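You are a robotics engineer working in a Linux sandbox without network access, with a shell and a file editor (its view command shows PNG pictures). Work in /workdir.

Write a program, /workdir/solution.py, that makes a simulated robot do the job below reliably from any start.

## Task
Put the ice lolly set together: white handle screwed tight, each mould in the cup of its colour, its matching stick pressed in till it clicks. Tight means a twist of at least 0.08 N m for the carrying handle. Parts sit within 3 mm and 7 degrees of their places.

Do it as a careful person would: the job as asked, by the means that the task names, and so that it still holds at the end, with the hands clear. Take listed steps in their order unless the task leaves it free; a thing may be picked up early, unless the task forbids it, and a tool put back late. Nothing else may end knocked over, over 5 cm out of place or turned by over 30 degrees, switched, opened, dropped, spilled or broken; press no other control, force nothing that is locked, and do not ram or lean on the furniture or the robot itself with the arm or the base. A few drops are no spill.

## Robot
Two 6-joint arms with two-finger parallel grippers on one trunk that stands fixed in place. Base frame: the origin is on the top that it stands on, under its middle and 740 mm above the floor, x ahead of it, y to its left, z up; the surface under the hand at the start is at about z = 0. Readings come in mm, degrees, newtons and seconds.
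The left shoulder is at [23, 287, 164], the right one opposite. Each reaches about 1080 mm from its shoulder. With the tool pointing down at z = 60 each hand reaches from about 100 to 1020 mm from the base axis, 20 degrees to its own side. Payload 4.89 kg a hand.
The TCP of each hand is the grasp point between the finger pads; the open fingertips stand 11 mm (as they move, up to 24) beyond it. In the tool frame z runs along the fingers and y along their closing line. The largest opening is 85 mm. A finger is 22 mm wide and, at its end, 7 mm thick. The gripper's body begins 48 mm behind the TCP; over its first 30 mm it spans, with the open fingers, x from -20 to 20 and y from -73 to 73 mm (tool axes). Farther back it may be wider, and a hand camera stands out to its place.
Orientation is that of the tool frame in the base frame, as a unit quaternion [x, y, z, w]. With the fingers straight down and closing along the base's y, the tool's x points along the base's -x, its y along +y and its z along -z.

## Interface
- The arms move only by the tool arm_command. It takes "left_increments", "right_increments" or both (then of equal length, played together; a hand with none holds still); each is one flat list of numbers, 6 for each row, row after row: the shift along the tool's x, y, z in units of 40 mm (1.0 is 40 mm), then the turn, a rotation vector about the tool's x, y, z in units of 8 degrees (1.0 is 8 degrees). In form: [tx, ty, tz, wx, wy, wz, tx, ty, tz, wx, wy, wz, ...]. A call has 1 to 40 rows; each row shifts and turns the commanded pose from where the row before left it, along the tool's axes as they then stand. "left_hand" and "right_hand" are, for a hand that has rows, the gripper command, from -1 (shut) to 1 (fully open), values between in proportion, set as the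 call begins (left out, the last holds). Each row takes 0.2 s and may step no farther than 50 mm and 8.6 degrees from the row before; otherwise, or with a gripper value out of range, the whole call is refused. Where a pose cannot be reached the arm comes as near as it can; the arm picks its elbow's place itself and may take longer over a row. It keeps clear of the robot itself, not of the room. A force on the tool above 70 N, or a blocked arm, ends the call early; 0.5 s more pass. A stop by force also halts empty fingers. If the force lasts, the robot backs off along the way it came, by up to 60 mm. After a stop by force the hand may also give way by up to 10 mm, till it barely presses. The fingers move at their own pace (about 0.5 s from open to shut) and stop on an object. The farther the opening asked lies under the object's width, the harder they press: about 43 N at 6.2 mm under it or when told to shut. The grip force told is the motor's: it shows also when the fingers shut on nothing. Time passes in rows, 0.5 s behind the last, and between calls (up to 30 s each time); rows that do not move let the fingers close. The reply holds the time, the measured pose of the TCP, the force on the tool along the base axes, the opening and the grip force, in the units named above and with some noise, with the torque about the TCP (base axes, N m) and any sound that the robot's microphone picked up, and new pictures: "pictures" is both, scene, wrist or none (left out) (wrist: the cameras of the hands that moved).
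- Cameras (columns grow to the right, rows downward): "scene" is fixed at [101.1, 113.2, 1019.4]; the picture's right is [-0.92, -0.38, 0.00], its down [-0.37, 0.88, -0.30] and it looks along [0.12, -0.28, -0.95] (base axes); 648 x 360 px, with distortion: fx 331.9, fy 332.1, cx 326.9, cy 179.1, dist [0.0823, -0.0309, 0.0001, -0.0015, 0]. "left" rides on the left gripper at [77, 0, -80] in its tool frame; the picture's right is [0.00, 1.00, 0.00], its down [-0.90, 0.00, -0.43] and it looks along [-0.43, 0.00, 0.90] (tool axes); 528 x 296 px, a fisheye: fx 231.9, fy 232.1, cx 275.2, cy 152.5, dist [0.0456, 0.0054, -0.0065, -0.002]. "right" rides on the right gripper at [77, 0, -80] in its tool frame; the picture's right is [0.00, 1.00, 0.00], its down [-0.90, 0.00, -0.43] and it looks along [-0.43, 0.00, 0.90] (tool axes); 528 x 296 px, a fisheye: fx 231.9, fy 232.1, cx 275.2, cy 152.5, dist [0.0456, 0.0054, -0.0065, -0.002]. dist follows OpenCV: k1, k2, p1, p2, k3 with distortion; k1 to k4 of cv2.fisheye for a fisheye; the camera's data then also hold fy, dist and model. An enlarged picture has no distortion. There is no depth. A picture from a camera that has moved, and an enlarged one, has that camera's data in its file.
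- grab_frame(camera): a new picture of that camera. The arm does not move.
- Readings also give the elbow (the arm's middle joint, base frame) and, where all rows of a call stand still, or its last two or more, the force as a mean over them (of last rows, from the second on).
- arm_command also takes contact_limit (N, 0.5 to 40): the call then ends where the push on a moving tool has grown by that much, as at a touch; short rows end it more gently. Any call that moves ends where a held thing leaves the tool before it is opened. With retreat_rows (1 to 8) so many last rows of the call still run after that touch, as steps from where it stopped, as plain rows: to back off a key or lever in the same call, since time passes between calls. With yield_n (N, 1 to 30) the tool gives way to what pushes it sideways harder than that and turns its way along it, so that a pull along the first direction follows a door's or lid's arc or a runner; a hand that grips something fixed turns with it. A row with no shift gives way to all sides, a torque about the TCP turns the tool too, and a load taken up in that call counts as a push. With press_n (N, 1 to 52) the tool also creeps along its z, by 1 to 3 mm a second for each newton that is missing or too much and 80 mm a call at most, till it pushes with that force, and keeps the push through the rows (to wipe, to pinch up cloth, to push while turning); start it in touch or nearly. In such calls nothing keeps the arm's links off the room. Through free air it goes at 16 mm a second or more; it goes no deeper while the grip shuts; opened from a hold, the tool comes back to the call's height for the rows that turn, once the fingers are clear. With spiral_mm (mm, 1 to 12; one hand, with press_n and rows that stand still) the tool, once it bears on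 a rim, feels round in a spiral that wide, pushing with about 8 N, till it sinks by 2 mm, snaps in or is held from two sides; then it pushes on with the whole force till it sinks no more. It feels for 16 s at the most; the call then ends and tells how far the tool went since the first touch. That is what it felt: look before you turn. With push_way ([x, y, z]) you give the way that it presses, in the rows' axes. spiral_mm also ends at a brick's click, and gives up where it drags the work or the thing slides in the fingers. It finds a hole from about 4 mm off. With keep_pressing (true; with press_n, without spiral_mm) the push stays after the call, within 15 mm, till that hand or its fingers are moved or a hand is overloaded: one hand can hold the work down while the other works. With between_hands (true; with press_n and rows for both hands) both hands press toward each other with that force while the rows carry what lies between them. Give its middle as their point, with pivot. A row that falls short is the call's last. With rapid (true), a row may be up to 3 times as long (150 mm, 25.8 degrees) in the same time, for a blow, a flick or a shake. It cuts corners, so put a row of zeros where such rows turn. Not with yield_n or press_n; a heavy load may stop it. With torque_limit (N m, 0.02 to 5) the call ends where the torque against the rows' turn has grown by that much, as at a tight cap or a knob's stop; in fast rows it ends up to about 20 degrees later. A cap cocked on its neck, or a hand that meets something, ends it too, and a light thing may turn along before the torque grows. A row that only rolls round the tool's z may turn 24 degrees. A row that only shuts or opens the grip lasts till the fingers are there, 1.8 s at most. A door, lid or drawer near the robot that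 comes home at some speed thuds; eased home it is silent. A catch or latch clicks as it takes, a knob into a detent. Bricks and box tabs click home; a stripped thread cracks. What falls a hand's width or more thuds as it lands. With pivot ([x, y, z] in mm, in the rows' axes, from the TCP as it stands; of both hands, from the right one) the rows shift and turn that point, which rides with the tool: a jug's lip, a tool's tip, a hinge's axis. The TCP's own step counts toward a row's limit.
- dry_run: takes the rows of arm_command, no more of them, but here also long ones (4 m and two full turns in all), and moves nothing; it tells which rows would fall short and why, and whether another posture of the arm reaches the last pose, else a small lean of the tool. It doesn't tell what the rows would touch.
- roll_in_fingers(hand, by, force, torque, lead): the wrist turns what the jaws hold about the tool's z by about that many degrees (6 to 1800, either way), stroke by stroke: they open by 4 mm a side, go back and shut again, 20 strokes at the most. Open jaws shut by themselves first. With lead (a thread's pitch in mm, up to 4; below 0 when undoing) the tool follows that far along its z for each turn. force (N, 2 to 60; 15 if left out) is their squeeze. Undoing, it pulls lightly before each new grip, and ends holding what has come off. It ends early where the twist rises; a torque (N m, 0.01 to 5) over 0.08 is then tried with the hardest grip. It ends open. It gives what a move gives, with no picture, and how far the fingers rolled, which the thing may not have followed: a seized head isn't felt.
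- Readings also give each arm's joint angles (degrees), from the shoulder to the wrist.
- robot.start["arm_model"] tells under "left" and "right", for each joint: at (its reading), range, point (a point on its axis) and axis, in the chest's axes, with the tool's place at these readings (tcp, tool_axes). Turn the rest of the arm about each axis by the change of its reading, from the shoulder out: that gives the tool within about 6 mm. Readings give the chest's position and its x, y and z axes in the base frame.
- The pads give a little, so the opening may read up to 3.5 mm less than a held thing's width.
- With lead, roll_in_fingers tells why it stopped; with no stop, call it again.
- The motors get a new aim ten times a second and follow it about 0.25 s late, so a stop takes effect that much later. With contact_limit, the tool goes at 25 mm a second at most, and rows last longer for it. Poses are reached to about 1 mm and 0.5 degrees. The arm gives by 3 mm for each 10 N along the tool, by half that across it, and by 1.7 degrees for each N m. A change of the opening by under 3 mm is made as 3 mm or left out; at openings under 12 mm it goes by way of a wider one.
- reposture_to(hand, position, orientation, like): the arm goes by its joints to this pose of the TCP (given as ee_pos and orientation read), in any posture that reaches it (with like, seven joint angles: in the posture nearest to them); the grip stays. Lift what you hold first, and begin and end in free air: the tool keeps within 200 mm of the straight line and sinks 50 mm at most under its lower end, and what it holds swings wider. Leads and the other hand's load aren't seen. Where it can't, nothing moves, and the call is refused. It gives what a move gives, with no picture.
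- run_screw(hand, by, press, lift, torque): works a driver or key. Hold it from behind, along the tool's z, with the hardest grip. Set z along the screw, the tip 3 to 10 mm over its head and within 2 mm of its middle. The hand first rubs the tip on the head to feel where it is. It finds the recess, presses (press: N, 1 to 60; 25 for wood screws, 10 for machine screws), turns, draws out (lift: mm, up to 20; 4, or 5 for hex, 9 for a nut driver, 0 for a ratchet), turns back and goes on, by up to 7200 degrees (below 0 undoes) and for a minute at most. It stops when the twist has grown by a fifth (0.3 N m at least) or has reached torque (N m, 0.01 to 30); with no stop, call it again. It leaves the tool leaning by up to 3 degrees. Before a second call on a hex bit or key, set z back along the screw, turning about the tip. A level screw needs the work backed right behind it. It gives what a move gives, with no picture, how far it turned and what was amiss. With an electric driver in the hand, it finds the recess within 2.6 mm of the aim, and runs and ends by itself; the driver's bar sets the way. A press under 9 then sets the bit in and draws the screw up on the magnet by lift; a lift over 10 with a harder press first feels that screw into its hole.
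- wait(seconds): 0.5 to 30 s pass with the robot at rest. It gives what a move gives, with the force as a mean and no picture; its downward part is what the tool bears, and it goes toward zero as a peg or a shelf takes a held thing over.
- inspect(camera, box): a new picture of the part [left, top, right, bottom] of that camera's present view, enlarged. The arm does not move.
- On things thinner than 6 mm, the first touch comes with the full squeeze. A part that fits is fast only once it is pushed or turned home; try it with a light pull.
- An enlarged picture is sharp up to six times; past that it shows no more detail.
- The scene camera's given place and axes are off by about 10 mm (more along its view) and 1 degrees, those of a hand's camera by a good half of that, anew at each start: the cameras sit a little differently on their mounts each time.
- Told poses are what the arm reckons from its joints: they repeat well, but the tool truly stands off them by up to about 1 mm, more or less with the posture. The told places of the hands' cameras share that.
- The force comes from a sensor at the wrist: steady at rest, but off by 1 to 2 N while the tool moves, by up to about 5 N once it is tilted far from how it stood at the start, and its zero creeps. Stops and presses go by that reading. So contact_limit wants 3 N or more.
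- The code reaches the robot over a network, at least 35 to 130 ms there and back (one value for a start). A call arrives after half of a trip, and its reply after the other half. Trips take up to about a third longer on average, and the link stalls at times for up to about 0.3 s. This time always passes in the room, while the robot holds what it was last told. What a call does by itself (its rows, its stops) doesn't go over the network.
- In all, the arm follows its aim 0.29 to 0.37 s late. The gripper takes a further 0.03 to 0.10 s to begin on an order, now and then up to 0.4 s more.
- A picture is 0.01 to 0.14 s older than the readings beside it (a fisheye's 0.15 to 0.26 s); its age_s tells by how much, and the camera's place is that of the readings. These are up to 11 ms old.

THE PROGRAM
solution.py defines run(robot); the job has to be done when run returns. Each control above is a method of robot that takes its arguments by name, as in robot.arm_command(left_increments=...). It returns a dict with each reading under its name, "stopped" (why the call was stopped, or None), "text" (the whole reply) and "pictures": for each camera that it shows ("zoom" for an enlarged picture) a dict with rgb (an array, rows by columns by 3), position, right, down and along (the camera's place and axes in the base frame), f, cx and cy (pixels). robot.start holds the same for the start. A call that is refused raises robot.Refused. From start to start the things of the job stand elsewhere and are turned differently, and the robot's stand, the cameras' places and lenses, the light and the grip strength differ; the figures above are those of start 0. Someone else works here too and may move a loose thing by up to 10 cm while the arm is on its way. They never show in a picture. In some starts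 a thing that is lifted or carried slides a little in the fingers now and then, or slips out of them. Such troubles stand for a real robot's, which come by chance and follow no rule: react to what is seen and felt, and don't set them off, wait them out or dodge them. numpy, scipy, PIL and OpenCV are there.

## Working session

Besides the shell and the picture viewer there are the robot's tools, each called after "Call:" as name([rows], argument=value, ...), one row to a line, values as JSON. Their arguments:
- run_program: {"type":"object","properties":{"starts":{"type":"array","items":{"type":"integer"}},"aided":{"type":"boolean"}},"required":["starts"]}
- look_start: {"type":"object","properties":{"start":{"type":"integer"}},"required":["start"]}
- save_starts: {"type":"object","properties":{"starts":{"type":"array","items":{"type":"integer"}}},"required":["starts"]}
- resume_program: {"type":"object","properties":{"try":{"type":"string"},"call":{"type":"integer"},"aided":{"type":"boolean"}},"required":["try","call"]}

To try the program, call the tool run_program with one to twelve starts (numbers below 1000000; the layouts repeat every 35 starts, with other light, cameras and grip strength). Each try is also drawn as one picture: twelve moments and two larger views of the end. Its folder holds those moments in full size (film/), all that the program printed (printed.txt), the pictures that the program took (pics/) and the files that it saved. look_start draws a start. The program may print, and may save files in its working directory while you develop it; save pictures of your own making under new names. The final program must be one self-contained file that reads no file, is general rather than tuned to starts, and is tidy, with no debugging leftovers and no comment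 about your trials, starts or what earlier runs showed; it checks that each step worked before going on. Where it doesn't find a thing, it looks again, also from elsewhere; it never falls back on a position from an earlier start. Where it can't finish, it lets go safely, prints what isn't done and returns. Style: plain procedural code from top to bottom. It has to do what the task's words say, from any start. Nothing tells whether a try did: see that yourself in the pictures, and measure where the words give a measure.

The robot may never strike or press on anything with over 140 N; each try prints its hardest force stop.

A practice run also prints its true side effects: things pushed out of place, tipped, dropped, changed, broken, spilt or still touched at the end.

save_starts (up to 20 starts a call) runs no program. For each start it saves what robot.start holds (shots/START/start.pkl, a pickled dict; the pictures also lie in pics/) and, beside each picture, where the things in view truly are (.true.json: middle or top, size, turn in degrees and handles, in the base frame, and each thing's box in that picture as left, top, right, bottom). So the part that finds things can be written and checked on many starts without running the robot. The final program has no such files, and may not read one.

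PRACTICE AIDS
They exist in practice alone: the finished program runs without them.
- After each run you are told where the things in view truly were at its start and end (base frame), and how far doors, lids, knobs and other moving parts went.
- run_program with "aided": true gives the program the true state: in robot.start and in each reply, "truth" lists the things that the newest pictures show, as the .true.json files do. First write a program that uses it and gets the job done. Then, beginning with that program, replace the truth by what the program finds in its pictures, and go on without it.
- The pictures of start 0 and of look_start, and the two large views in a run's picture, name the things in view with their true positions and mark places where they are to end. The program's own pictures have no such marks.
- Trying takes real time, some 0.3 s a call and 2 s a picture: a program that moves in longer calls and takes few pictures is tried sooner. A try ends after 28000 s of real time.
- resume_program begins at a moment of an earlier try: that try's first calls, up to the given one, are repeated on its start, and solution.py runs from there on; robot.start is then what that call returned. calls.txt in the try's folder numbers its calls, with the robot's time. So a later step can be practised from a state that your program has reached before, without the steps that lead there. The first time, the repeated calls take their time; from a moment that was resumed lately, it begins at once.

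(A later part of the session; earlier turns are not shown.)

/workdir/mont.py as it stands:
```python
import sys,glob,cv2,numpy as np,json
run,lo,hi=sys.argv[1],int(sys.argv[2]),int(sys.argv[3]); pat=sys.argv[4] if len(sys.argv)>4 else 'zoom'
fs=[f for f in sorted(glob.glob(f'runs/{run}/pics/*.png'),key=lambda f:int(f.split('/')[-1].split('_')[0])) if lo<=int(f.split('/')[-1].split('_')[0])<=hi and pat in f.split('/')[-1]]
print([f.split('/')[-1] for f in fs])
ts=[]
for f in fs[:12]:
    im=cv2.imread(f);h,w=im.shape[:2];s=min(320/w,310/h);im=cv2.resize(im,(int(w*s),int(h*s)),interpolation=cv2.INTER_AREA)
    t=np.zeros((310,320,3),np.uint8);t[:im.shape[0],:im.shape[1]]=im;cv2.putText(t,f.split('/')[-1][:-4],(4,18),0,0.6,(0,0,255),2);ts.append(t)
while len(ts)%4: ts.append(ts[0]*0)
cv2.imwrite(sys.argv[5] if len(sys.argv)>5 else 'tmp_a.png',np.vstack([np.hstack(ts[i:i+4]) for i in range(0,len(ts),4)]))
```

View /workdir/tmp_a.png

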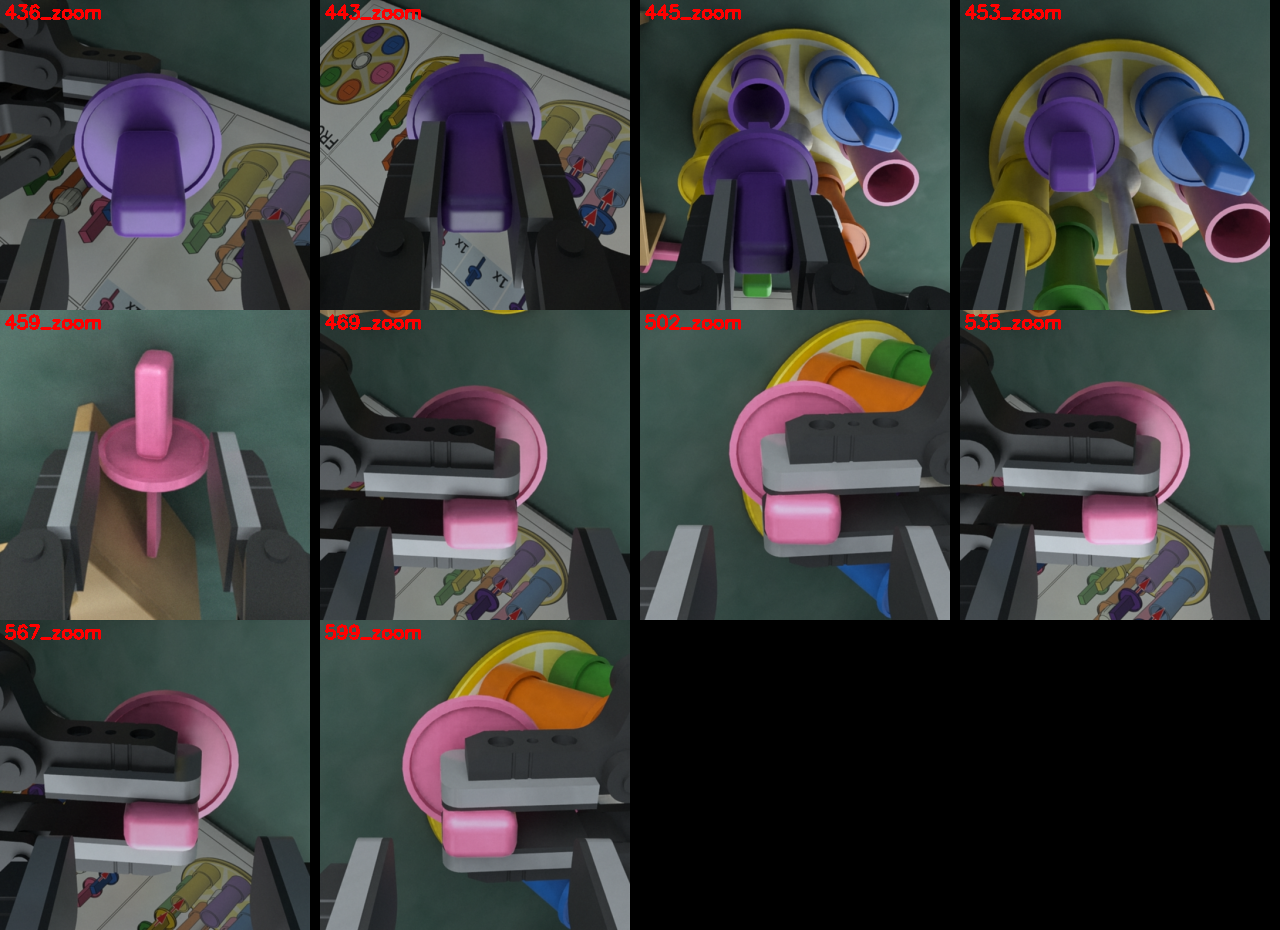

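View /workdir/tmp_b.png

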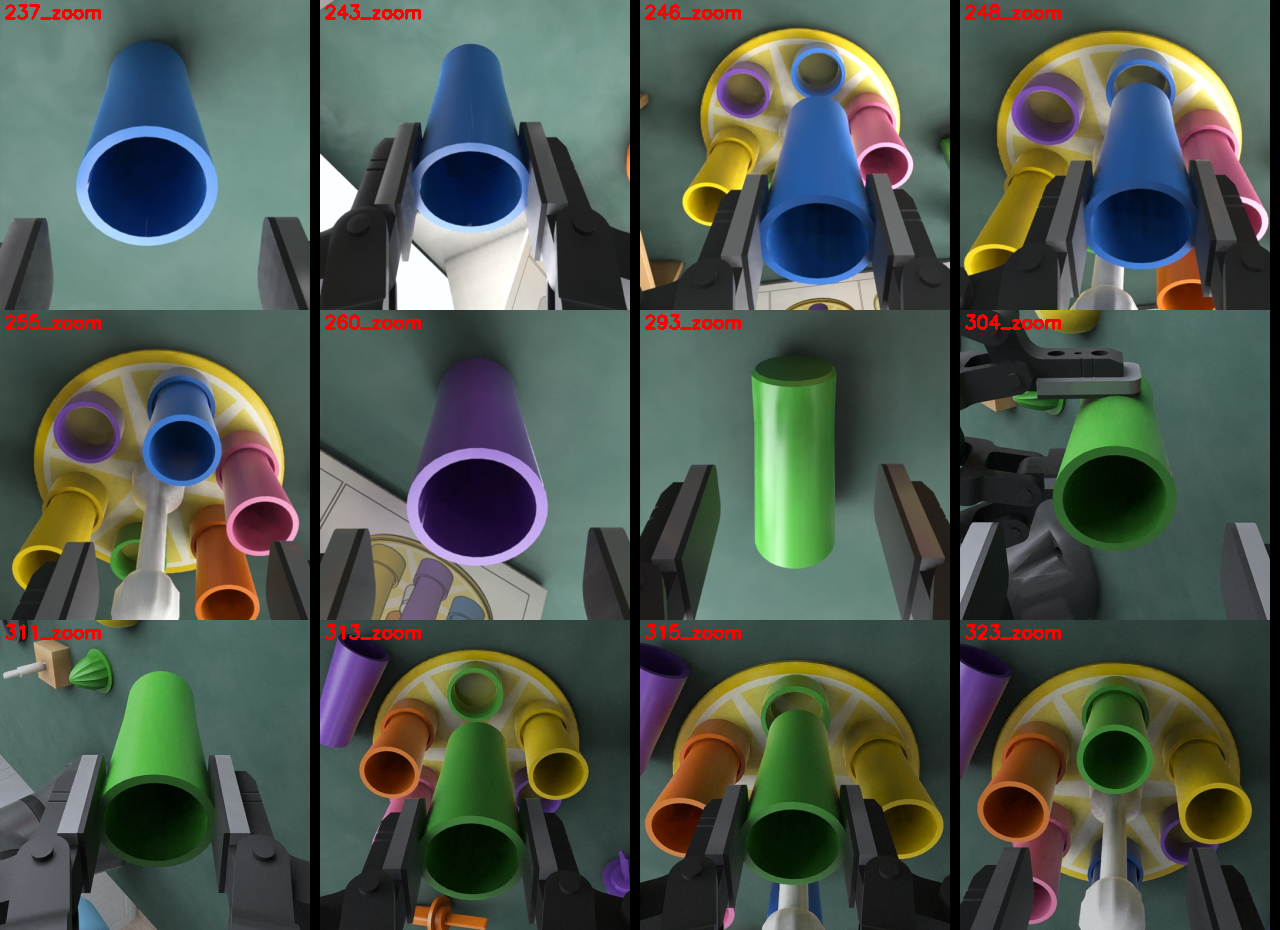

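```bash
cd /workdir && python mont.py 026_start236 328 377 zoom tmp_b.png; cat src/b_fit.py
```

```text
['328_zoom.png', '334_zoom.png', '345_zoom.png', '352_zoom.png', '354_zoom.png', '356_zoom.png', '363_zoom.png', '365_zoom.png', '367_zoom.png', '373_zoom.png', '375_zoom.png', '377_zoom.png']


# ---------------------------------------------------------------- fitting outlines

ON_TABLE = (20, 20, 0.001, 0.001, 0.001, 20)
ANYWHERE = (20, 20, 20, 20, 20, 20)


def cup_place(colour):
    """Where that colour's cup stands on the stand; the white handle's place is the middle."""
    if colour not in COLOURS:
        return np.zeros(2)
    return CUP_CIRCLE * turn(z=60 * COLOURS.index(colour))[:2, 0]


def place(name):
    """The pose in which a part is to end."""
    return things["stand"] @ shift(*cup_place(name.split()[0]), SEAT_HEIGHT[kind(name)])


def pieces(name):
    """What shows of a thing: (colour, slices) for each of its colours.  The stand shows with the parts that it has;
    "cups" is that of it which tells how it is turned."""
    if name == "cups":
        return [piece for piece in pieces("stand") if piece[0] in COLOURS[1:]]
    if name != "stand":
        return [("wood" if name == "holder" else name.split()[0], SHAPES[kind(name)])]
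    slices = {colour: [(*CUP, 0, 0, *cup_place(colour))] for colour in COLOURS[1:]}
    slices["yellow"] = SHAPES["stand"][:1]
    for part in sorted(done):
        colour, rise = part.split()[0], SEAT_HEIGHT[kind(part)]
        slices[colour] = slices.get(colour, []) + [(z0 + rise, z1 + rise, *sizes, *cup_place(colour))
                                                   for z0, z1, *sizes, _, _ in SHAPES[kind(part)]]
    return list(slices.items())


def corners(piece):
    """Points round the two ends of a slice."""
    z0, z1, r0, r1, a, b, x, y = piece
    ring = np.vstack([RING * radius + np.sign(RING) * [a, b] + [x, y] for radius in (r0, r1)])
    return np.column_stack([ring, np.repeat([z0, z1], len(RING))])


def extent(name, pose):
    """Points that span a thing."""
    return apply(pose, np.vstack([corners(piece) for piece in SHAPES[kind(name)]]))


def lowest(name, pose):
    return extent(name, pose)[:, 2].min()


def outline(slices, eye):
    """Points on the outline of a solid as it is seen from eye, and the directions that lead out of it there."""
    look = inv(frame(eye, -eye, [0.8, 0.6, 0.001]))
    points, normals, cones = [], [], []
    for piece in slices:
        ring = corners(piece)
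        local = apply(look, ring)
        hull = ring[cv2.convexHull((local[:, :2] / local[:, 2:]).astype(np.float32), returnPoints=False)[:, 0]]
        sides = np.roll(hull, -1, axis=0) - hull
        across = np.cross(sides, unit(hull - eye))
        lengths = np.linalg.norm(across, axis=1) + 1e-9
        ends = np.cumsum(lengths)
        marks = np.arange(1.0, ends[-1], 2.0)
        side = np.searchsorted(ends, marks)
        cones.append(across / lengths[:, None])
        points.append(hull[side] + sides[side] * (1 - (ends[side] - marks) / lengths[side])[:, None])
        normals.append(cones[-1][side])
    points, normals = np.concatenate(points), np.concatenate(normals)
    covered = [((points + 0.5 * normals - eye) @ cone.T).max(axis=1) < 0 for cone in cones]
    free = ~np.any(covered, axis=0)
    return points[free], normals[free]


def edges(view, name, pose, reach):
    """Looks across a thing's outline for the edges of its colour.  A row for each point of the outline: the point, the
    way out, how far out the edge is (NaN without one), the size of a pixel there, and whether it is in plain sight."""
    eye = camera_pose(view)[:3, 3]
    found = []
    for colour, slices in pieces(name):
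        points, normals = outline(slices, apply(inv(pose), eye[None])[0])
        points, normals = apply(pose, points), normals @ pose[:3, :3].T
        pixels = project(view, points)
        outward = project(view, points + normals) - pixels
        grain = 1 / np.maximum(np.linalg.norm(outward, axis=1, keepdims=True), 0.01)
        span = reach + 2.5 * grain
        steps = np.linspace(-1, 1, 21) * span
        middles, aside = (steps[:, 1:] + steps[:, :-1]) / 2, span / 20 + 1.2 * grain + 0.2

        def across(image, offsets):
            return read_at(image, pixels[:, None] + offsets[..., None] * outward[:, None])

        inside, outside = across(tint(view, colour), middles - aside), across(tint(view, colour), middles + aside)
        table_inside, table_outside = (across(tint(view, "table"), middles + way) > 0 for way in (-aside, aside))
        shiny_rim = table_outside & ~table_inside & (across(tint(view, colour), middles - aside - 3) > 0)
        glare = shiny_rim | ((across(view["hsv"][2], middles - aside) > 0.96) & (outside < 0))
        change = np.sum(np.diff(across(view["smooth"], steps), axis=1) ** 2, axis=2)
        peak = (change >= np.roll(change, 1, axis=1)) & (change >= np.roll(change, -1, axis=1))
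        contrast = np.abs(across(view["smooth"], middles - aside) - across(view["smooth"], middles + aside)).max(axis=2)
        own_colour_behind = (inside > 0) & (outside > 0) & (contrast > 0.07) & (grain < 0.6) & (reach <= 2)
        trust = np.where((inside - outside > 0.5) | glare, 1, 1e-3 * own_colour_behind)
        merit = np.where(peak, trust * change * (1 - (middles / span) ** 2) ** 3, 0)
        best = merit.argmax(axis=1)[:, None]
        around = np.nan_to_num(change) ** 2 * (np.abs(np.arange(20) - best) <= 2) + 1e-20
        offset = np.where(merit.max(axis=1) > 0, np.sum(around * middles, axis=1) / around.sum(axis=1), np.nan)
        plain = table_inside[:, 10] | (inside[:, 10] > 0)
        shown = ~np.isnan(inside[:, 10]) & (in_sight(view, points) | (name == "holder"))
        found.append(np.column_stack([points, normals, offset, grain, plain])[shown])
    return np.vstack(found)


def equations(found, reach, centre):
    """Weighted linear equations for the small shift and turn (in centre's axes) that lay an outline on its edges."""
    found = found[np.isfinite(found[:, 6])]
    points, normals = apply(inv(centre), found[:, :3]), found[:, 3:6] @ centre[:3, :3]
    offset, grain = found[:, 6], found[:, 7]
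    weight = (1 - np.minimum(np.abs(offset) / (reach + 1.5 * grain), 1) ** 2) / (1 + 3 * grain)
    return np.hstack([normals, np.radians(np.cross(points, normals))]) * weight[:, None], offset * weight


def fit(views, name, pose, freedom, axes=np.eye(4), reaches=(8, 8, 5, 5, 3, 3, 2, 1.5, 1, 1)):
    """Moves a pose till the thing's outline lies on its edges in all views.  freedom says how far (mm, degrees) it may
    be off along and about the axes."""
    stiffness = np.diag(1 / np.array(freedom, float))
    moved = np.zeros(6)
    for reach in reaches:
        centre = shift(*pose[:3, 3] - axes[:3, 3]) @ axes
        matrix, target = equations(np.vstack([edges(view, name, pose, reach) for view in views]), reach, centre)
        step = np.linalg.lstsq(np.vstack([matrix, stiffness]), np.r_[target, -stiffness @ moved], rcond=None)[0]
        pose = centre @ shift(*step[:3]) @ turn(*step[3:]) @ inv(centre) @ pose
        moved += step
    return pose


def support(views, name, pose):
    """The share of the outline that lies on edges of the right colour; where it seems hidden, it counts for less."""
    found = np.vstack([edges(view, name, pose, 1.0) for view in views])
    hits = np.nan_to_num(1 - np.minimum(np.abs(found[:, 6]) / (1.5 + 1.2 * found[:, 7]), 1) ** 2)
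    return hits.sum() / (np.where((hits > 0) | (found[:, 8] > 0), 1, 0.4).sum() + 10)


def calibrate(views):
    """Fits the stand's place and how both cameras truly sit on their hands, together."""
    stiffness = np.diag(1 / np.array([99, 99, 1e-3, 1e-3, 1e-3, 99] + [5, 5, 5, 0.7, 0.7, 0.7] * 2))
    moved = np.zeros(18)
    for reach in (12, 12, 9, 9, 6, 6, 4, 4, 3, 2, 2, 1.5, 1, 1, 1):
        matrices, targets = [stiffness], [-stiffness @ moved]
        for view in views:
            found = edges(view, "stand", things["stand"], reach)
            by_stand, target = equations(found, reach, things["stand"])
            by_camera = -equations(found, reach, camera_pose(view))[0]
            matrices.append(np.hstack([by_stand] + [by_camera * (hand == view["hand"]) for hand in HANDS]))
            targets.append(target)
        step = np.linalg.lstsq(np.vstack(matrices), np.concatenate(targets), rcond=None)[0]
        moved += step
        stand, *mounts = [shift(*part[:3]) @ turn(*part[3:]) for part in step.reshape(3, 6)]
        things["stand"] = things["stand"] @ stand
        for hand, mount in zip(HANDS, mounts):
            cameras[hand]["mount"] = cameras[hand]["mount"] @ mount
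```

View /workdir/tmp_b.png

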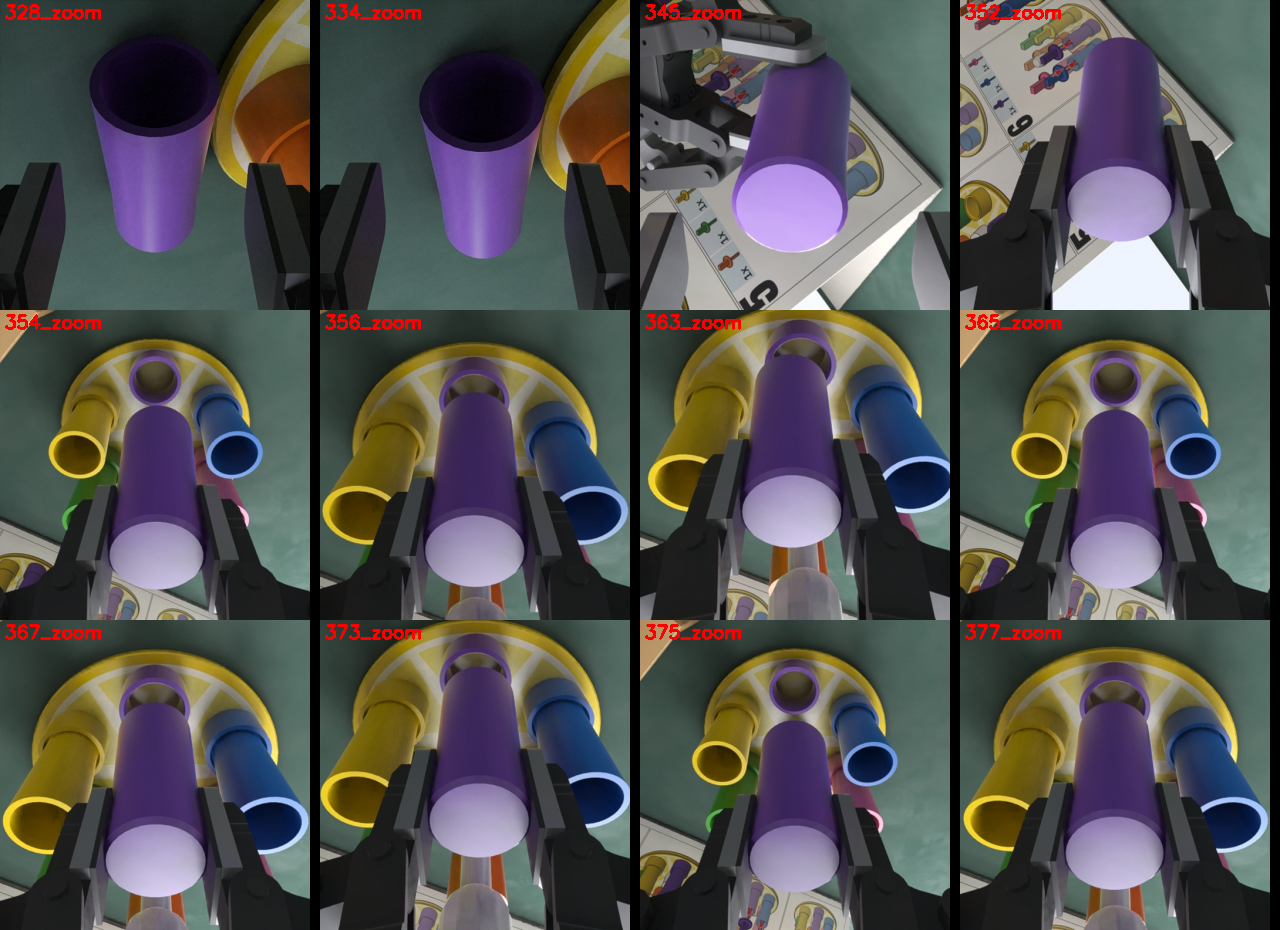

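```bash
cd /workdir && cat src/b_find.py src/b_camera.py
```

```text
# ---------------------------------------------------------------- finding things

# How a part comes to rest: its axis's tilt and the height of its middle.
RESTS = {"mould": [(0, 41), (88, 16.5), (180, 41)], "stick": [(108.5, 23.5), (0, 57)], "handle": [(91, 16), (0, 60)]}


def evidence(views, colour, points):
    """From -1 to 1: how well the views agree that the points (rows, columns, 3) lie in a thing of that colour."""
    total, count = 0, 1
    for view in views:
        if ("votes", colour) not in view:
            votes = np.select([tint(view, colour) > 0, tint(view, "table") > 0], [1, -1], -0.25)
            view["votes", colour] = votes.astype(np.float32)
        value = np.nan_to_num(read_at(view["votes", colour], project(view, points))) * in_sight(view, points)
        total, count = total + value, count + np.abs(value)
    return total / count


def scan(views, pattern, yaws):
    """The pose on the table at which a pattern of (colour, x, y, z, weight) matches best, and how well."""
    step = 3
    x, y = np.meshgrid(np.arange(-30, 690, step), np.arange(-780, 480, step), indexing="ij")
    maps = {(colour, z): cv2.blur(evidence(views, colour, np.dstack([x, y, 0 * x + z])), (3, 3))
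            for colour, z in {(row[0], row[3]) for row in pattern}}
    best, pose = -np.inf, None
    for yaw in yaws:
        total = 0
        for colour, dx, dy, z, weight in pattern:
            dx, dy = turn(z=yaw)[:2, :2] @ [dx, dy] / step
            total += weight * cv2.warpAffine(maps[colour, z], np.array([[1, 0, -dy], [0, 1, -dx]]), x.shape[::-1])
        if total.max() > best:
            best, pose = total.max(), shift(x.flat[total.argmax()], y.flat[total.argmax()]) @ turn(z=yaw)
    return pose, best / sum(row[4] > 0 for row in pattern)


def scan_for_stand(views):
    pattern = [(colour, *(cup_place(colour) + 17 * way), 22, 1) for colour in COLOURS[1:] for way in RING[::8]]
    return scan(views, pattern, range(0, 360, 8))[0]


def find_furniture(views):
    """Finds what the arms have to keep clear of: the stick holder, the leaflet and the wall by the table's edge."""
    border = np.sign(RING[::4]) * np.minimum(np.abs(RING[::4]) * 1.5, 1)
    pattern = [("wood", *(way * [66 - 8 * sign, 104 - 8 * sign]), 60, sign) for way in border for sign in (1, -1)]
    holder, score = scan(views, pattern, range(0, 180, 6))
    if score > 0.4:
        things["holder"] = fit(views, "holder", holder, ON_TABLE)
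    pattern = [("table", -5 * sign, y, 0, sign) for y in range(-200, 201, 25) for sign in (1, -1)]
    pattern += [("table", 0.73 * z, side * (210 + 6 * sign), z, sign)
                for z in (10, 30, 50) for side in (1, -1) for sign in (1, -1)]
    leaflet, score = scan(views, pattern, range(-6, 7))
    if score > 0.3:
        things["leaflet"] = leaflet @ turn(y=36)
    pattern = [("table", x, y, 0, np.sign(y)) for x in range(-150, 151, 30) for y in (30, 6, -6, -30)]
    edge, score = scan(views, pattern, [0])
    if score > 0.3 and edge[1, 3] < -500:
        things["walls"] = shift(things["walls"][0, 3], edge[1, 3] - 7)


def behind_leaflet(points):
    """How far points lie behind the leaflet's face, whose pictures are not to be taken for parts."""
    behind, aside, _ = apply(inv(things["leaflet"]), points).T
    return np.where(np.abs(aside) < 215, behind, -np.inf)


def blobs(views, colour):
    """The middles of the part-sized patches of a colour that no known thing accounts for, the plainest first."""
    grid = np.stack(np.meshgrid(np.arange(-91, 660, 7), np.arange(-640, 470, 7), np.arange(8, 170, 9)), axis=-1)
    volume = np.maximum(evidence(views, colour, grid.reshape(len(grid), -1, 3)), 0).reshape(grid.shape[:3])
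    volume *= np.all([distance_to(name, things[name], grid) > 4 for name in ("stand", "room")], axis=0)
    volume = ndimage.gaussian_filter(volume ** 2, 1) - ndimage.gaussian_filter(volume ** 2, 4)
    peaks = (volume == ndimage.maximum_filter(volume, 5)) & (volume > 0.03)
    seeds = grid[peaks][np.argsort(-volume[peaks])]
    for name, pose in things.items():
        if name.startswith(colour):
            seeds = seeds[distance_to(name, pose, seeds) > 3]
    return seeds[behind_leaflet(seeds) < -8][:8]


def match(views, name, pose, offsets):
    """Shifts a pose by the offset that brings its outline nearest to borders of its colour; gives a score too."""
    colour, total, count = name.split()[0], 0, 30
    for view in views:
        if ("border", colour) not in view:
            mask = (tint(view, colour) > 0).astype(np.uint8)
            view["border", colour] = sum(cv2.distanceTransform(side, cv2.DIST_L2, 3) for side in (mask, 1 - mask)) - 1
        eye, middle = camera_pose(view)[:3, 3], pose[None, :3, 3]
        points = apply(pose, outline(SHAPES[kind(name)], apply(inv(pose), eye[None])[0])[0][::3])
        pixels = project(view, points) + (project(view, middle + offsets) - project(view, middle))[:, None]
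        gaps = read_at(view["border", colour], pixels) * np.linalg.norm(middle - eye) / view["focal"][0]
        gaps[~in_sight(view, points + offsets[:, None])] = np.nan
        total, count = total + np.nansum(1 - np.minimum(gaps / 6, 1), axis=1), count + np.isfinite(gaps).sum(axis=1)
    return np.max(total / count), shift(*offsets[np.argmax(total / count)]) @ pose


def guesses(views, name, seed, attitudes):
    """The likeliest poses of a part round a seed point, for attitudes (tilt, height of the middle or None for any)."""
    cube = np.mgrid[-8:9:4, -8:9:4, -8:9:4].reshape(3, -1).T
    options = []
    for tilt, height in attitudes:
        for yaw in np.linspace(0, 360, 1 + int(23 * np.sin(np.radians(tilt))), endpoint=False):
            pose = shift(*seed[:2], height or seed[2]) @ turn(z=yaw) @ turn(y=tilt)
            along = np.arange(0, SHAPES[kind(name)][-1][1], 12) * np.array([[1], [-1]])
            offsets = (along.reshape(-1, 1, 1) * pose[:3, 2] + cube).reshape(-1, 3) * [1, 1, height is None]
            options.append(match(views, name, pose, 4 * np.unique(np.round(offsets / 4), axis=0)))
    return sorted(options, key=lambda option: -option[0])[:3]


def settle(views, name, pose):
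    """Fits a part's pose, and gives its support, if it can be there.  One nearly as it would rest is set so exactly."""
    pose = fit(views, name, pose, ANYWHERE)
    for tilt, height in RESTS[kind(name)]:
        if abs(angle(pose[:3, 2], UP) - tilt) < 8 and abs(pose[2, 3] - height) < 5:
            axis = (turn(z=np.degrees(np.arctan2(pose[1, 2], pose[0, 2]))) @ turn(y=tilt))[:3, 2]
            pose = fit(views, name, frame([*pose[:2, 3], height], axis, pose[:3, 0]), ON_TABLE, reaches=(3, 2, 1))
    possible = lowest(name, pose) > -6 and behind_leaflet(extent(name, pose)).max() < 7
    return pose, support(views, name, pose) * possible


def search(views, name, last_seen, enough):
    """A part's pose, or None if none has enough support: where it was last seen, else resting anywhere on the table,
    else in any attitude."""
    found, best = (None, 0) if last_seen is None else settle(views, name, last_seen)
    if best > 0.65:
        return found
    seeds = blobs(views, name.split()[0])
    for attitudes in (RESTS[kind(name)], [(tilt, None) for tilt in range(0, 181, 20)]):
        for seed in seeds:
            for score, rough in guesses(views, name, seed, attitudes):
                pose, share = settle(views, name, rough) if score > 0.3 else (None, 0)
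                if share > best:
                    found, best = pose, share
            if best > 0.75:
                break
        if best > 0.6:
            break
    return found if best > enough else None


# ---------------------------------------------------------------- pictures

# Hue, how far it may be off, least and greatest saturation, least brightness.
TINTS = {"yellow": (58, 17, 0.42, 2, 0.12), "green": (112, 24, 0.34, 2, 0.06), "orange": (20, 17, 0.55, 2, 0.1),
         "pink": (333, 32, 0.22, 2, 0.1), "blue": (215, 18, 0.42, 2, 0.08), "purple": (265, 28, 0.28, 2, 0.08),
         "white": (0, 999, -1, 0.13, 0.35), "wood": (34, 10, 0.22, 0.56, 0.2), "table": (162, 28, 0.11, 0.38, 0.08)}
TABLE_RGB = np.array([0.76, 1.0, 0.94])


def camera_pose(view):
    return view["told"] @ cameras[view["hand"]]["mount"]


def project(view, points):
    """The pixels that show points of the base frame."""
    local = apply(inv(camera_pose(view)), points)
    off_axis = np.maximum(np.hypot(local[..., 0], local[..., 1]), 1e-9)
    if view["dist"] is None:
        spread = off_axis / np.maximum(local[..., 2], 1.0)
    else:
        theta = np.minimum(np.arctan2(off_axis, local[..., 2]), 1.4)
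        spread = theta * np.polyval([*view["dist"][::-1], 1], theta ** 2)
    return local[..., :2] * (spread / off_axis)[..., None] * view["focal"] + view["centre"]


def in_sight(view, points):
    """Whether the camera can see points past the top of the stick holder."""
    if "holder" not in things:
        return np.ones(points.shape[:-1], bool)
    underside, _, _, _, *half_size, _, _ = SHAPES["holder"][0]
    from_top = inv(things["holder"] @ shift(z=underside))
    eye, local = (from_top @ camera_pose(view))[:3, 3], apply(from_top, points)
    crossing = local + (eye - local) * local[..., 2:] / (local[..., 2:] - eye[2])
    return (local[..., 2] > 0) | (np.abs(crossing[..., :2]) > half_size).any(axis=-1)


def make_view(hand, data):
    return {"hand": hand, "rgb": data["rgb"], "told": frame(data["position"], data["along"], data["right"]),
            "dist": data.get("dist"), "focal": np.array([data["f"], data.get("fy", data["f"])]),
            "centre": np.array([data["cx"], data["cy"]])}


def load_cameras(start):
    for hand in HANDS:
        view = make_view(hand, start["pictures"][hand])
        on_tool = inv(tool_pose(hand)) @ view["told"]
        cameras[hand] = {"lens": view, "on tool": on_tool, "mount": np.eye(4), "gains": np.ones(3)}


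def wide_view(robot, hand):
    return make_view(hand, robot.grab_frame(camera=hand)["pictures"][hand])


def close_view(robot, hand, points, margin=0):
    """An enlarged picture that holds the points, with a margin in mm round them."""
    lens = cameras[hand]["lens"]
    points = np.vstack([points + margin * way for way in np.vstack([np.eye(3), -np.eye(3)])])
    pixels = project({**lens, "told": tool_pose(hand) @ cameras[hand]["on tool"]}, points)
    size = np.array(lens["rgb"].shape[1::-1])
    middle = np.clip((pixels.min(axis=0) + pixels.max(axis=0)) / 2, 30, size - 30)
    half = np.ptp(pixels, axis=0).max() / 2 + 12
    box = [*np.maximum(middle - half, 0), *np.minimum(middle + half, size)]
    return make_view(hand, robot.inspect(camera=hand, box=[int(side) for side in box])["pictures"]["zoom"])


def balance_colours(hand, views):
    """Takes out a camera's colour cast, by the colour of the table."""
    rgb = np.vstack([cv2.blur(view["rgb"], (3, 3)) for view in views])
    hue, saturation, value = cv2.split(cv2.cvtColor(rgb.astype(np.float32) / 255, cv2.COLOR_RGB2HSV))
    table = np.median(rgb[(np.abs(hue - 160) < 40) & (np.abs(saturation - 0.3) < 0.2) & (value > 0.15)], axis=0)
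    cameras[hand]["gains"] = TABLE_RGB * table[1] / table


def tint(view, colour):
    """How surely each pixel has a colour, from -1 to 1."""
    if "hsv" not in view:
        rgb = np.where(view["rgb"] > 250, 1, view["rgb"] * cameras[view["hand"]]["gains"] / 255).astype(np.float32)
        view["smooth"] = cv2.GaussianBlur(rgb, (0, 0), 1.0 if view["dist"] is None else 0.5)
        view["hsv"] = cv2.split(cv2.cvtColor(view["smooth"], cv2.COLOR_RGB2HSV))
    if colour not in view:
        hue, saturation, value = view["hsv"]
        middle, half, palest, deepest, darkest = TINTS[colour]
        margins = [(half - np.abs((hue - middle + 180) % 360 - 180)) / 12, (saturation - palest) / 0.12,
                   (deepest - saturation) / 0.1, (value - darkest) / 0.08]
        view[colour] = np.clip(np.min(margins, axis=0), -1, 1)
    return view[colour]


def read_at(image, pixels):
    """The image's values at the pixels (rows, columns, 2); NaN outside of it."""
    return cv2.remap(image, pixels.astype(np.float32), None, cv2.INTER_LINEAR, borderValue=(np.nan,) * 4)
```

```bash
cd /workdir && cat t33.py; cat src/dev_log.py; sed -n 1,75p src/a_motion.py
```

```text
# regression of search on the first survey of recorded runs
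exec(open('vw.py').read())
cv2.setNumThreads(1)
def one(run):
    vs=load_run(run); w=[v for v in vs if 'look_round' in v['who']][:8]
    sel=[use(v) for v in w]; T={}
    for v in sel: T.update(v['T'])
    use(next(v for v in vs if v['n']>28 and 'first_survey' not in v['who']))
    for n in PARTS: things.pop(n,None)
    held.clear(); done.clear(); out=[]; lo=1; t=time.time()
    for n in PARTS:
        P=search(sel,n,None,0.55)
        if P is None: out.append(n+' NONE'); continue
        things[n]=P; s=support(sel,n,P); lo=min(lo,s)
        e=np.linalg.norm(P[:3,3]-T[n][:3,3]) if n in T else -1
        if e>3 or s<0.66: out.append(f'{n} {s:.2f} err {e:.1f}')
    return f'{run[-3:]} low {lo:.2f} {time.time()-t:.0f}s {out}'
if __name__=='__main__':
    from multiprocessing import Pool
    runs=[os.path.basename(d) for p in sys.argv[1:] for d in sorted(glob.glob(f'runs/{p}*'))]
    with Pool(2) as p:
        for r in p.imap(one,runs): print(r,flush=True)


import pickle as _pk, time as _time, builtins as _bi, copy as _cp, inspect as _ins, traceback as _tb
_LOG = []
def _note(*a):
    if _LOG: _bi.print('   #', *a, file=_LOG[0].f, flush=True)
def print(*a, **k):
    _bi.print(*a, **k)
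    if _LOG: _note('PRINT', *a)
class Log:
    def __init__(s, robot):
        s.r = robot; s.start = robot.start; s.Refused = robot.Refused; s.n = 0; s.f = open('log.txt', 'w'); s.t0 = _time.time()
        s.truth = robot.start.get('truth'); s.vf = open('views.pkl', 'wb'); _LOG.append(s)
        _pk.dump({k: v for k, v in robot.start.items() if k != 'pictures'}, open('start.pkl', 'wb'))
    def __getattr__(s, name):
        def call(**kw):
            out = getattr(s.r, name)(**kw); s.n += 1
            if out.get('pictures'): s.truth = out.get('truth')
            args = {k: (len(v) // 6 if k.endswith('increments') else np.round(v, 2).tolist() if not isinstance(v, str) else v) for k, v in kw.items()}
            hands = [h for h in HANDS if h + '_increments' in kw or kw.get('hand') == h] or (HANDS if name == 'wait' else [])
            txt = ' '.join(f"{h[0]}:{out[h+'_ee_pos']} F{out[h+'_wrist_force']} T{out[h+'_ft_torque']} w{out[h+'_width']} g{out[h+'_grip_force']} j6={out[h+'_joint angles'][6]}" for h in hands if h + '_ee_pos' in out)
            known = ('t', 'chest', 'left_', 'right_', 'left joints', 'right joints', 'pictures', 'truth')
            extra = [l for l in out['text'].split('\n') if not l.startswith(known) or l.startswith(('the', 'tu', 'to'))]
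            who = [f.function for f in _ins.stack(0)[1:6] if f.function not in ('follow', 'run', '<listcomp>', '<module>')]
            _bi.print(s.n, round(_time.time() - s.t0), out.get('t', ''), '<'.join(who[:3]), name if name != 'arm_command' else '', args, txt, 'STOP ' + str(out['stopped']) if out['stopped'] else '', extra if name not in ('inspect', 'grab_frame') and extra else '', file=s.f, flush=True)
            if out.get('t', 0) > _LIMIT: raise TimeoutError('dev limit')
            return out
        return call
_make_view = make_view
def make_view(hand, data):
    v = _make_view(hand, data)
    if _LOG:
        L = _LOG[0]
        _pk.dump({**{k: x for k, x in v.items() if k in ('hand', 'told', 'dist', 'focal', 'centre')}, 'n': L.n, 'truth': L.truth,
                  'cameras': {h: {k: x for k, x in c.items() if k != 'lens'} for h, c in cameras.items()}, 'things': dict(things), 'held': dict(held), 'done': set(done),
                  'now': {k: x for k, x in now.items() if k not in ('pictures', 'truth', 'arm_model', 'text')},
                  'who': [f.function for f in _ins.stack(0)[1:5]]}, L.vf); L.vf.flush()
        v['n'] = L.n; v['truth'] = L.truth
    return v
def _err(name, pose, truth):
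    T = truth_things(truth or [])
    if name not in T: return ''
    if name == 'stand': return f"err {np.round(pose[:2, 3] - T[name][:2, 3], 1).tolist()} yaw {step_between(T[name], pose)[1][2]:.1f}"
    return f"err {np.round(pose[:3, 3] - T[name][:3, 3], 1).tolist()} tilt {np.degrees(np.arccos(np.clip(pose[2, 2], -1, 1))):.1f}/{np.degrees(np.arccos(T[name][2, 2])):.1f}"
_fit = fit
def fit(views, name, pose, *a, **k):
    out = _fit(views, name, pose, *a, **k)
    who = _ins.stack(0)[1].function
    if who not in ('settle', '<listcomp>', 'find_in_hand', 'in_place', 'look_at_stand', 'find_stand_again'):
        m, s = out[:3, 3] - pose[:3, 3], step_between(pose, out)[1]
        _note('fit', who, name, 'moved', np.round(m, 1).tolist(), np.round(s, 1).tolist(), 'support %.2f' % support(views, name, out), _err(name, out, views[-1].get('truth')))
    return out
_search = search
def search(views, name, last, enough):
    out = _search(views, name, last, enough)
    tr = [t for v in views for t in (v.get('truth') or [])]
    _note('search', name, None if out is None else (np.round(out[:3, 3]).tolist(), 'support %.2f' % support(views, name, out), _err(name, out, tr)))
    return out
_assemble = assemble
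def assemble(robot, name):
    _note('=========== assemble', name)
    return _assemble(robot, name)
_find_in_hand = find_in_hand
def find_in_hand(views, hand):
    before = held[hand][1]
    out = _find_in_hand(views, hand)
    name, ih = held[hand]
    _note('in hand', out, name, np.round(ih[:3, 3], 1).tolist(), 'moved', np.round(ih[:3, 3] - before[:3, 3], 1).tolist(), '%.1f' % angle(ih[:3, 2], before[:3, 2]), 'support %.2f' % support(views, name, held_pose(hand)), _err(name, held_pose(hand), _LOG[0].truth))
    return out
_in_place = in_place
def in_place(views, name):
    out = _in_place(views, name)
    _note('in place', out, name, 'support %.2f' % support(views, name, _fit(views, name, place(name), (1,) * 6, reaches=(3, 2, 1))), _err(name, place(name), [t for v in views for t in (v.get('truth') or [])]))
    return out
_LIMIT = 1700
_look_at_stand = look_at_stand
def look_at_stand(robot, hand, points):
    before = things['stand']; views = _look_at_stand(robot, hand, points); m, s = step_between(before, things['stand'])
    _note('stand moved', np.round(m[:2], 1).tolist(), '%.1f' % s[2], 'support %.2f' % support(views, 'stand', things['stand']), _err('stand', things['stand'], views[0].get('truth')))
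    return views
_run = run
def run(robot):
    L = Log(robot)
    try:
        _run(L)
    except Exception as e:
        _note(_tb.format_exc()); _bi.print('CRASH', repr(e))
    _bi.print('calls', L.n, 't', now['t'], 'real', round(_time.time() - L.t0))
"""Puts the ice lolly set together: the handle first, then the moulds, then the sticks.

Everything is found with the hand cameras, by fitting the outlines of simple solids to
colour masks.  A part that lies on the table is picked up by one hand and passed to the
other, which takes it by its top end and sets it in from above.

Lengths are in mm, angles in degrees, poses are 4 x 4 matrices in the base frame.  A part's
own z axis points up when it is in its place, and its origin is its middle.
"""
from functools import lru_cache

import cv2
import numpy as np
from scipy import ndimage
from scipy.sparse.csgraph import dijkstra
from scipy.spatial.transform import Rotation

HANDS = ("left", "right")
OTHER = {"left": "right", "right": "left"}
SIDE = {"left": 1.0, "right": -1.0}
COLOURS = ("yellow", "green", "orange", "pink", "blue", "purple")   # in the order of the cups round the stand
PARTS = ["white handle"] + [f"{colour} {part}" for part in ("mould", "stick") for colour in COLOURS]
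UP = np.array([0.0, 0.0, 1.0])

# Solids, as slices (z0, z1, radius at z0, radius at z1, half size x, half size y, x, y):
# a rectangle with a round border, so a box, a cylinder or a cone.
SHAPES = {
    "mould": [(-41, 41, 15, 18.2, 0, 0, 0, 0)],
    "stick": [(-46, -1, 0.4, 0.4, 4.8, 1.6, 0, 0), (-1, 5, 12.5, 15.5, 0, 0, 0, 0),
              (5, 9, 21.8, 21.8, 0, 0, 0, 0), (9, 45.5, 2.3, 2.3, 6.5, 3.5, 0, 0)],
    "handle": [(-60, -56, 17, 17, 0, 0, 0, 0), (-56, -42, 17, 7, 0, 0, 0, 0), (-42, 29.5, 7, 7, 0, 0, 0, 0),
               (29.5, 37, 9.7, 14.8, 0, 0, 0, 0), (37, 53, 14.8, 14.8, 0, 0, 0, 0), (53, 60, 14.8, 9.6, 0, 0, 0, 0)],
    "stand": [(3, 7.5, 88, 88, 0, 0, 0, 0), (0, 28, 80, 80, 0, 0, 0, 0), (26, 38, 4, 4, 0, 0, 0, 0)],
    "holder": [(56, 61.5, 0, 0, 66, 104, 0, 0), (0, 56, 0, 0, 66, 3, 0, 101), (0, 56, 0, 0, 66, 3, 0, -101)],
    "leaflet": [(0, 328, 0, 0, 4, 210, 4, 0)],
    "room": [(0, 100, 48, 48, 0, 0, 0, 0), (100, 1000, 32, 32, 0, 0, -15, 0),       # the robot's camera post
             (0, 270, 0, 0, 150, 300, 610, 660), (0, 150, 0, 0, 250, 300, 450, 730)],  # the next work place
    "walls": [(0, 1500, 0, 0, 100, 1500, 100, 0), (0, 1500, 0, 0, 1500, 100, 0, -100)],
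}

CUP = (7.5, 28.5, 19.4, 20.7)   # z0, z1 and the radii there
CUP_CIRCLE = 60                 # the radius on which the cups stand
SEAT_HEIGHT = {"handle": 86, "mould": 49, "stick": 85}   # of a part's middle, when it is in its place
RING = np.array([(np.cos(t), np.sin(t)) for t in np.radians(np.arange(4.5, 360, 9))])
DICE = np.random.default_rng(0)

now = {}      # the latest readings
cameras = {}  # each hand camera's lens, its told and its true place on the hand, and its colour gains
arms = {}     # each arm's joint axes, limits and collision spheres
things = {}   # name -> pose of all that stands or lies in the room
held = {}     # hand -> (name, the part's pose in the tool frame)
done = set()  # the parts that are in their places
clicked = set()   # the parts that were heard to click
setbacks = dict.fromkeys(PARTS + ["survey"], 0)   # how often each went wrong
PATIENCE = 6      # so many setbacks, and it is given up


class Failed(Exception):
    """A step did not work."""


# ---------------------------------------------------------------- geometry

def unit(v):
    return v / np.linalg.norm(v, axis=-1, keepdims=True)


def shift(x=0.0, y=0.0, z=0.0):
    pose = np.eye(4)
    pose[:3, 3] = x, y, z
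    return pose


def turn(x=0.0, y=0.0, z=0.0):
    pose = np.eye(4)
```

```bash
cd /workdir && cat vw.py; cat src/dev_truth.py; ls runs | grep -c . ; ls runs/*/views.pkl | wc -l; ls runs/*/views.pkl | cut -c6-8 | uniq -c | tr '\n' ' '; grep -n "def in_place" -A14 src/*.py; nproc
```

```text
exec(open('dv.py').read())
import sys
def load_run(run):
    """views of a full run, lazily with pictures; sets up arms and cameras"""
    d=f'/workdir/runs/{run}'; st=load_start(d); now.clear(); now.update(st); load_arms(st)
    vs=[]
    with open(d+'/views.pkl','rb') as f:
        while True:
            try: vs.append(pickle.load(f))
            except EOFError: break
    pics=sorted((p for p in glob.glob(d+'/pics/*.png') if re.search(r'\d+_(left|right|zoom)\.png$',p)),key=lambda p:(int(os.path.basename(p).split('_')[0]),p))
    assert len(pics)>=len(vs),(len(pics),len(vs))
    for v,p in zip(vs,pics): v['file']=p
    return vs
def use(v):
    """restore the program's state at that view"""
    v=dict(v); v['rgb']=cv2.imread(v['file'])[:,:,::-1].copy()
    now.update(v['now']); things.clear(); things.update(v['things']); held.clear(); held.update(v['held']); done.clear(); done.update(v['done'])
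    for h,c in v['cameras'].items(): cameras[h]=dict(c)
    v['T']=truth_things(v['truth'] or [])
    return v
def show(v,items,size=396):
    im=draw(v,items); im=cv2.resize(im,None,fx=size/max(im.shape),fy=size/max(im.shape),interpolation=cv2.INTER_AREA)
    cv2.putText(im,f"{v['n']} {v['who'][2] if len(v['who'])>2 else ''}",(3,12),0,0.45,(255,0,0),1); return im


def truth_pose(t):
    yaw, tilt = np.radians(t['yaw']), np.radians(t['tilt'])
    if t['tilt'] < 5 or t['name'] in ('leaflet', 'stick holder', 'lolly stand'):
        return shift(*t['centre']) @ turn(z=t['yaw'])
    return frame(t['centre'], [np.cos(yaw) * np.sin(tilt), np.sin(yaw) * np.sin(tilt), np.cos(tilt)], UP)


def truth_things(lst):
    out = {}
    for t in lst:
        n = t['name']; P = truth_pose(t)
        if n == 'leaflet':
            if t['centre'][1] > 300: continue
            P = shift(t['centre'][0], t['centre'][1], 0) @ turn(z=t['yaw'] + 90) @ shift(-96.5) @ turn(y=36)
        elif n == 'stick holder': n = 'holder'; P[2, 3] = 0
        elif n == 'lolly stand': n = 'stand'; P[2, 3] = 0
        elif n == 'carrying handle': n = 'white handle'
        elif 'lolly' in n: n = n.replace('lolly ', '')
        else: continue
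        out[n] = P
    return out
109
74
     12 011       6 012       1 013       1 014       1 015      12 018       2 019       2 020      12 021      12 022       1 023      12 024 src/c_survey.py:36:def in_place(views, name):
src/c_survey.py-37-    """Whether a part that has been set in is seen there."""
src/c_survey.py-38-    return support(views, name, fit(views, name, place(name), (1,) * 6, reaches=(3, 2, 1))) > 0.25
src/c_survey.py-39-
src/c_survey.py-40-
src/c_survey.py-41-def look_round(robot, spread=0):
src/c_survey.py-42-    """Wide views of the table by both cameras; with a spread (mm), from other places than usual."""
src/c_survey.py-43-    views = []
src/c_survey.py-44-    for hand in sorted(HANDS, key=lambda hand: -np.linalg.norm(tool_pose(hand)[:3, 3] - PARK[hand][:3, 3])):
src/c_survey.py-45-        aside = DICE.normal(0, [spread, spread, 0], (len(SURVEY[hand]), 3))
src/c_survey.py-46-        views += tour(robot, hand, [(eye + off, target + 1.5 * off, heading)
src/c_survey.py-47-                                    for (eye, target, heading), off in zip(SURVEY[hand], aside)])
src/c_survey.py-48-    if len(views) < 2:
src/c_survey.py-49-        raise Failed("the cameras cannot get over the table")
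src/c_survey.py-50-    return views
--
src/dev_log.py:71:def in_place(views, name):
src/dev_log.py-72-    out = _in_place(views, name)
src/dev_log.py-73-    _note('in place', out, name, 'support %.2f' % support(views, name, _fit(views, name, place(name), (1,) * 6, reaches=(3, 2, 1))), _err(name, place(name), [t for v in views for t in (v.get('truth') or [])]))
src/dev_log.py-74-    return out
src/dev_log.py-75-_LIMIT = 1700
src/dev_log.py-76-_look_at_stand = look_at_stand
src/dev_log.py-77-def look_at_stand(robot, hand, points):
src/dev_log.py-78-    before = things['stand']; views = _look_at_stand(robot, hand, points); m, s = step_between(before, things['stand'])
src/dev_log.py-79-    _note('stand moved', np.round(m[:2], 1).tolist(), '%.1f' % s[2], 'support %.2f' % support(views, 'stand', things['stand']), _err('stand', things['stand'], views[0].get('truth')))
src/dev_log.py-80-    return views
src/dev_log.py-81-_run = run
src/dev_log.py-82-def run(robot):
src/dev_log.py-83-    L = Log(robot)
src/dev_log.py-84-    try:
src/dev_log.py-85-        _run(L)
2
```

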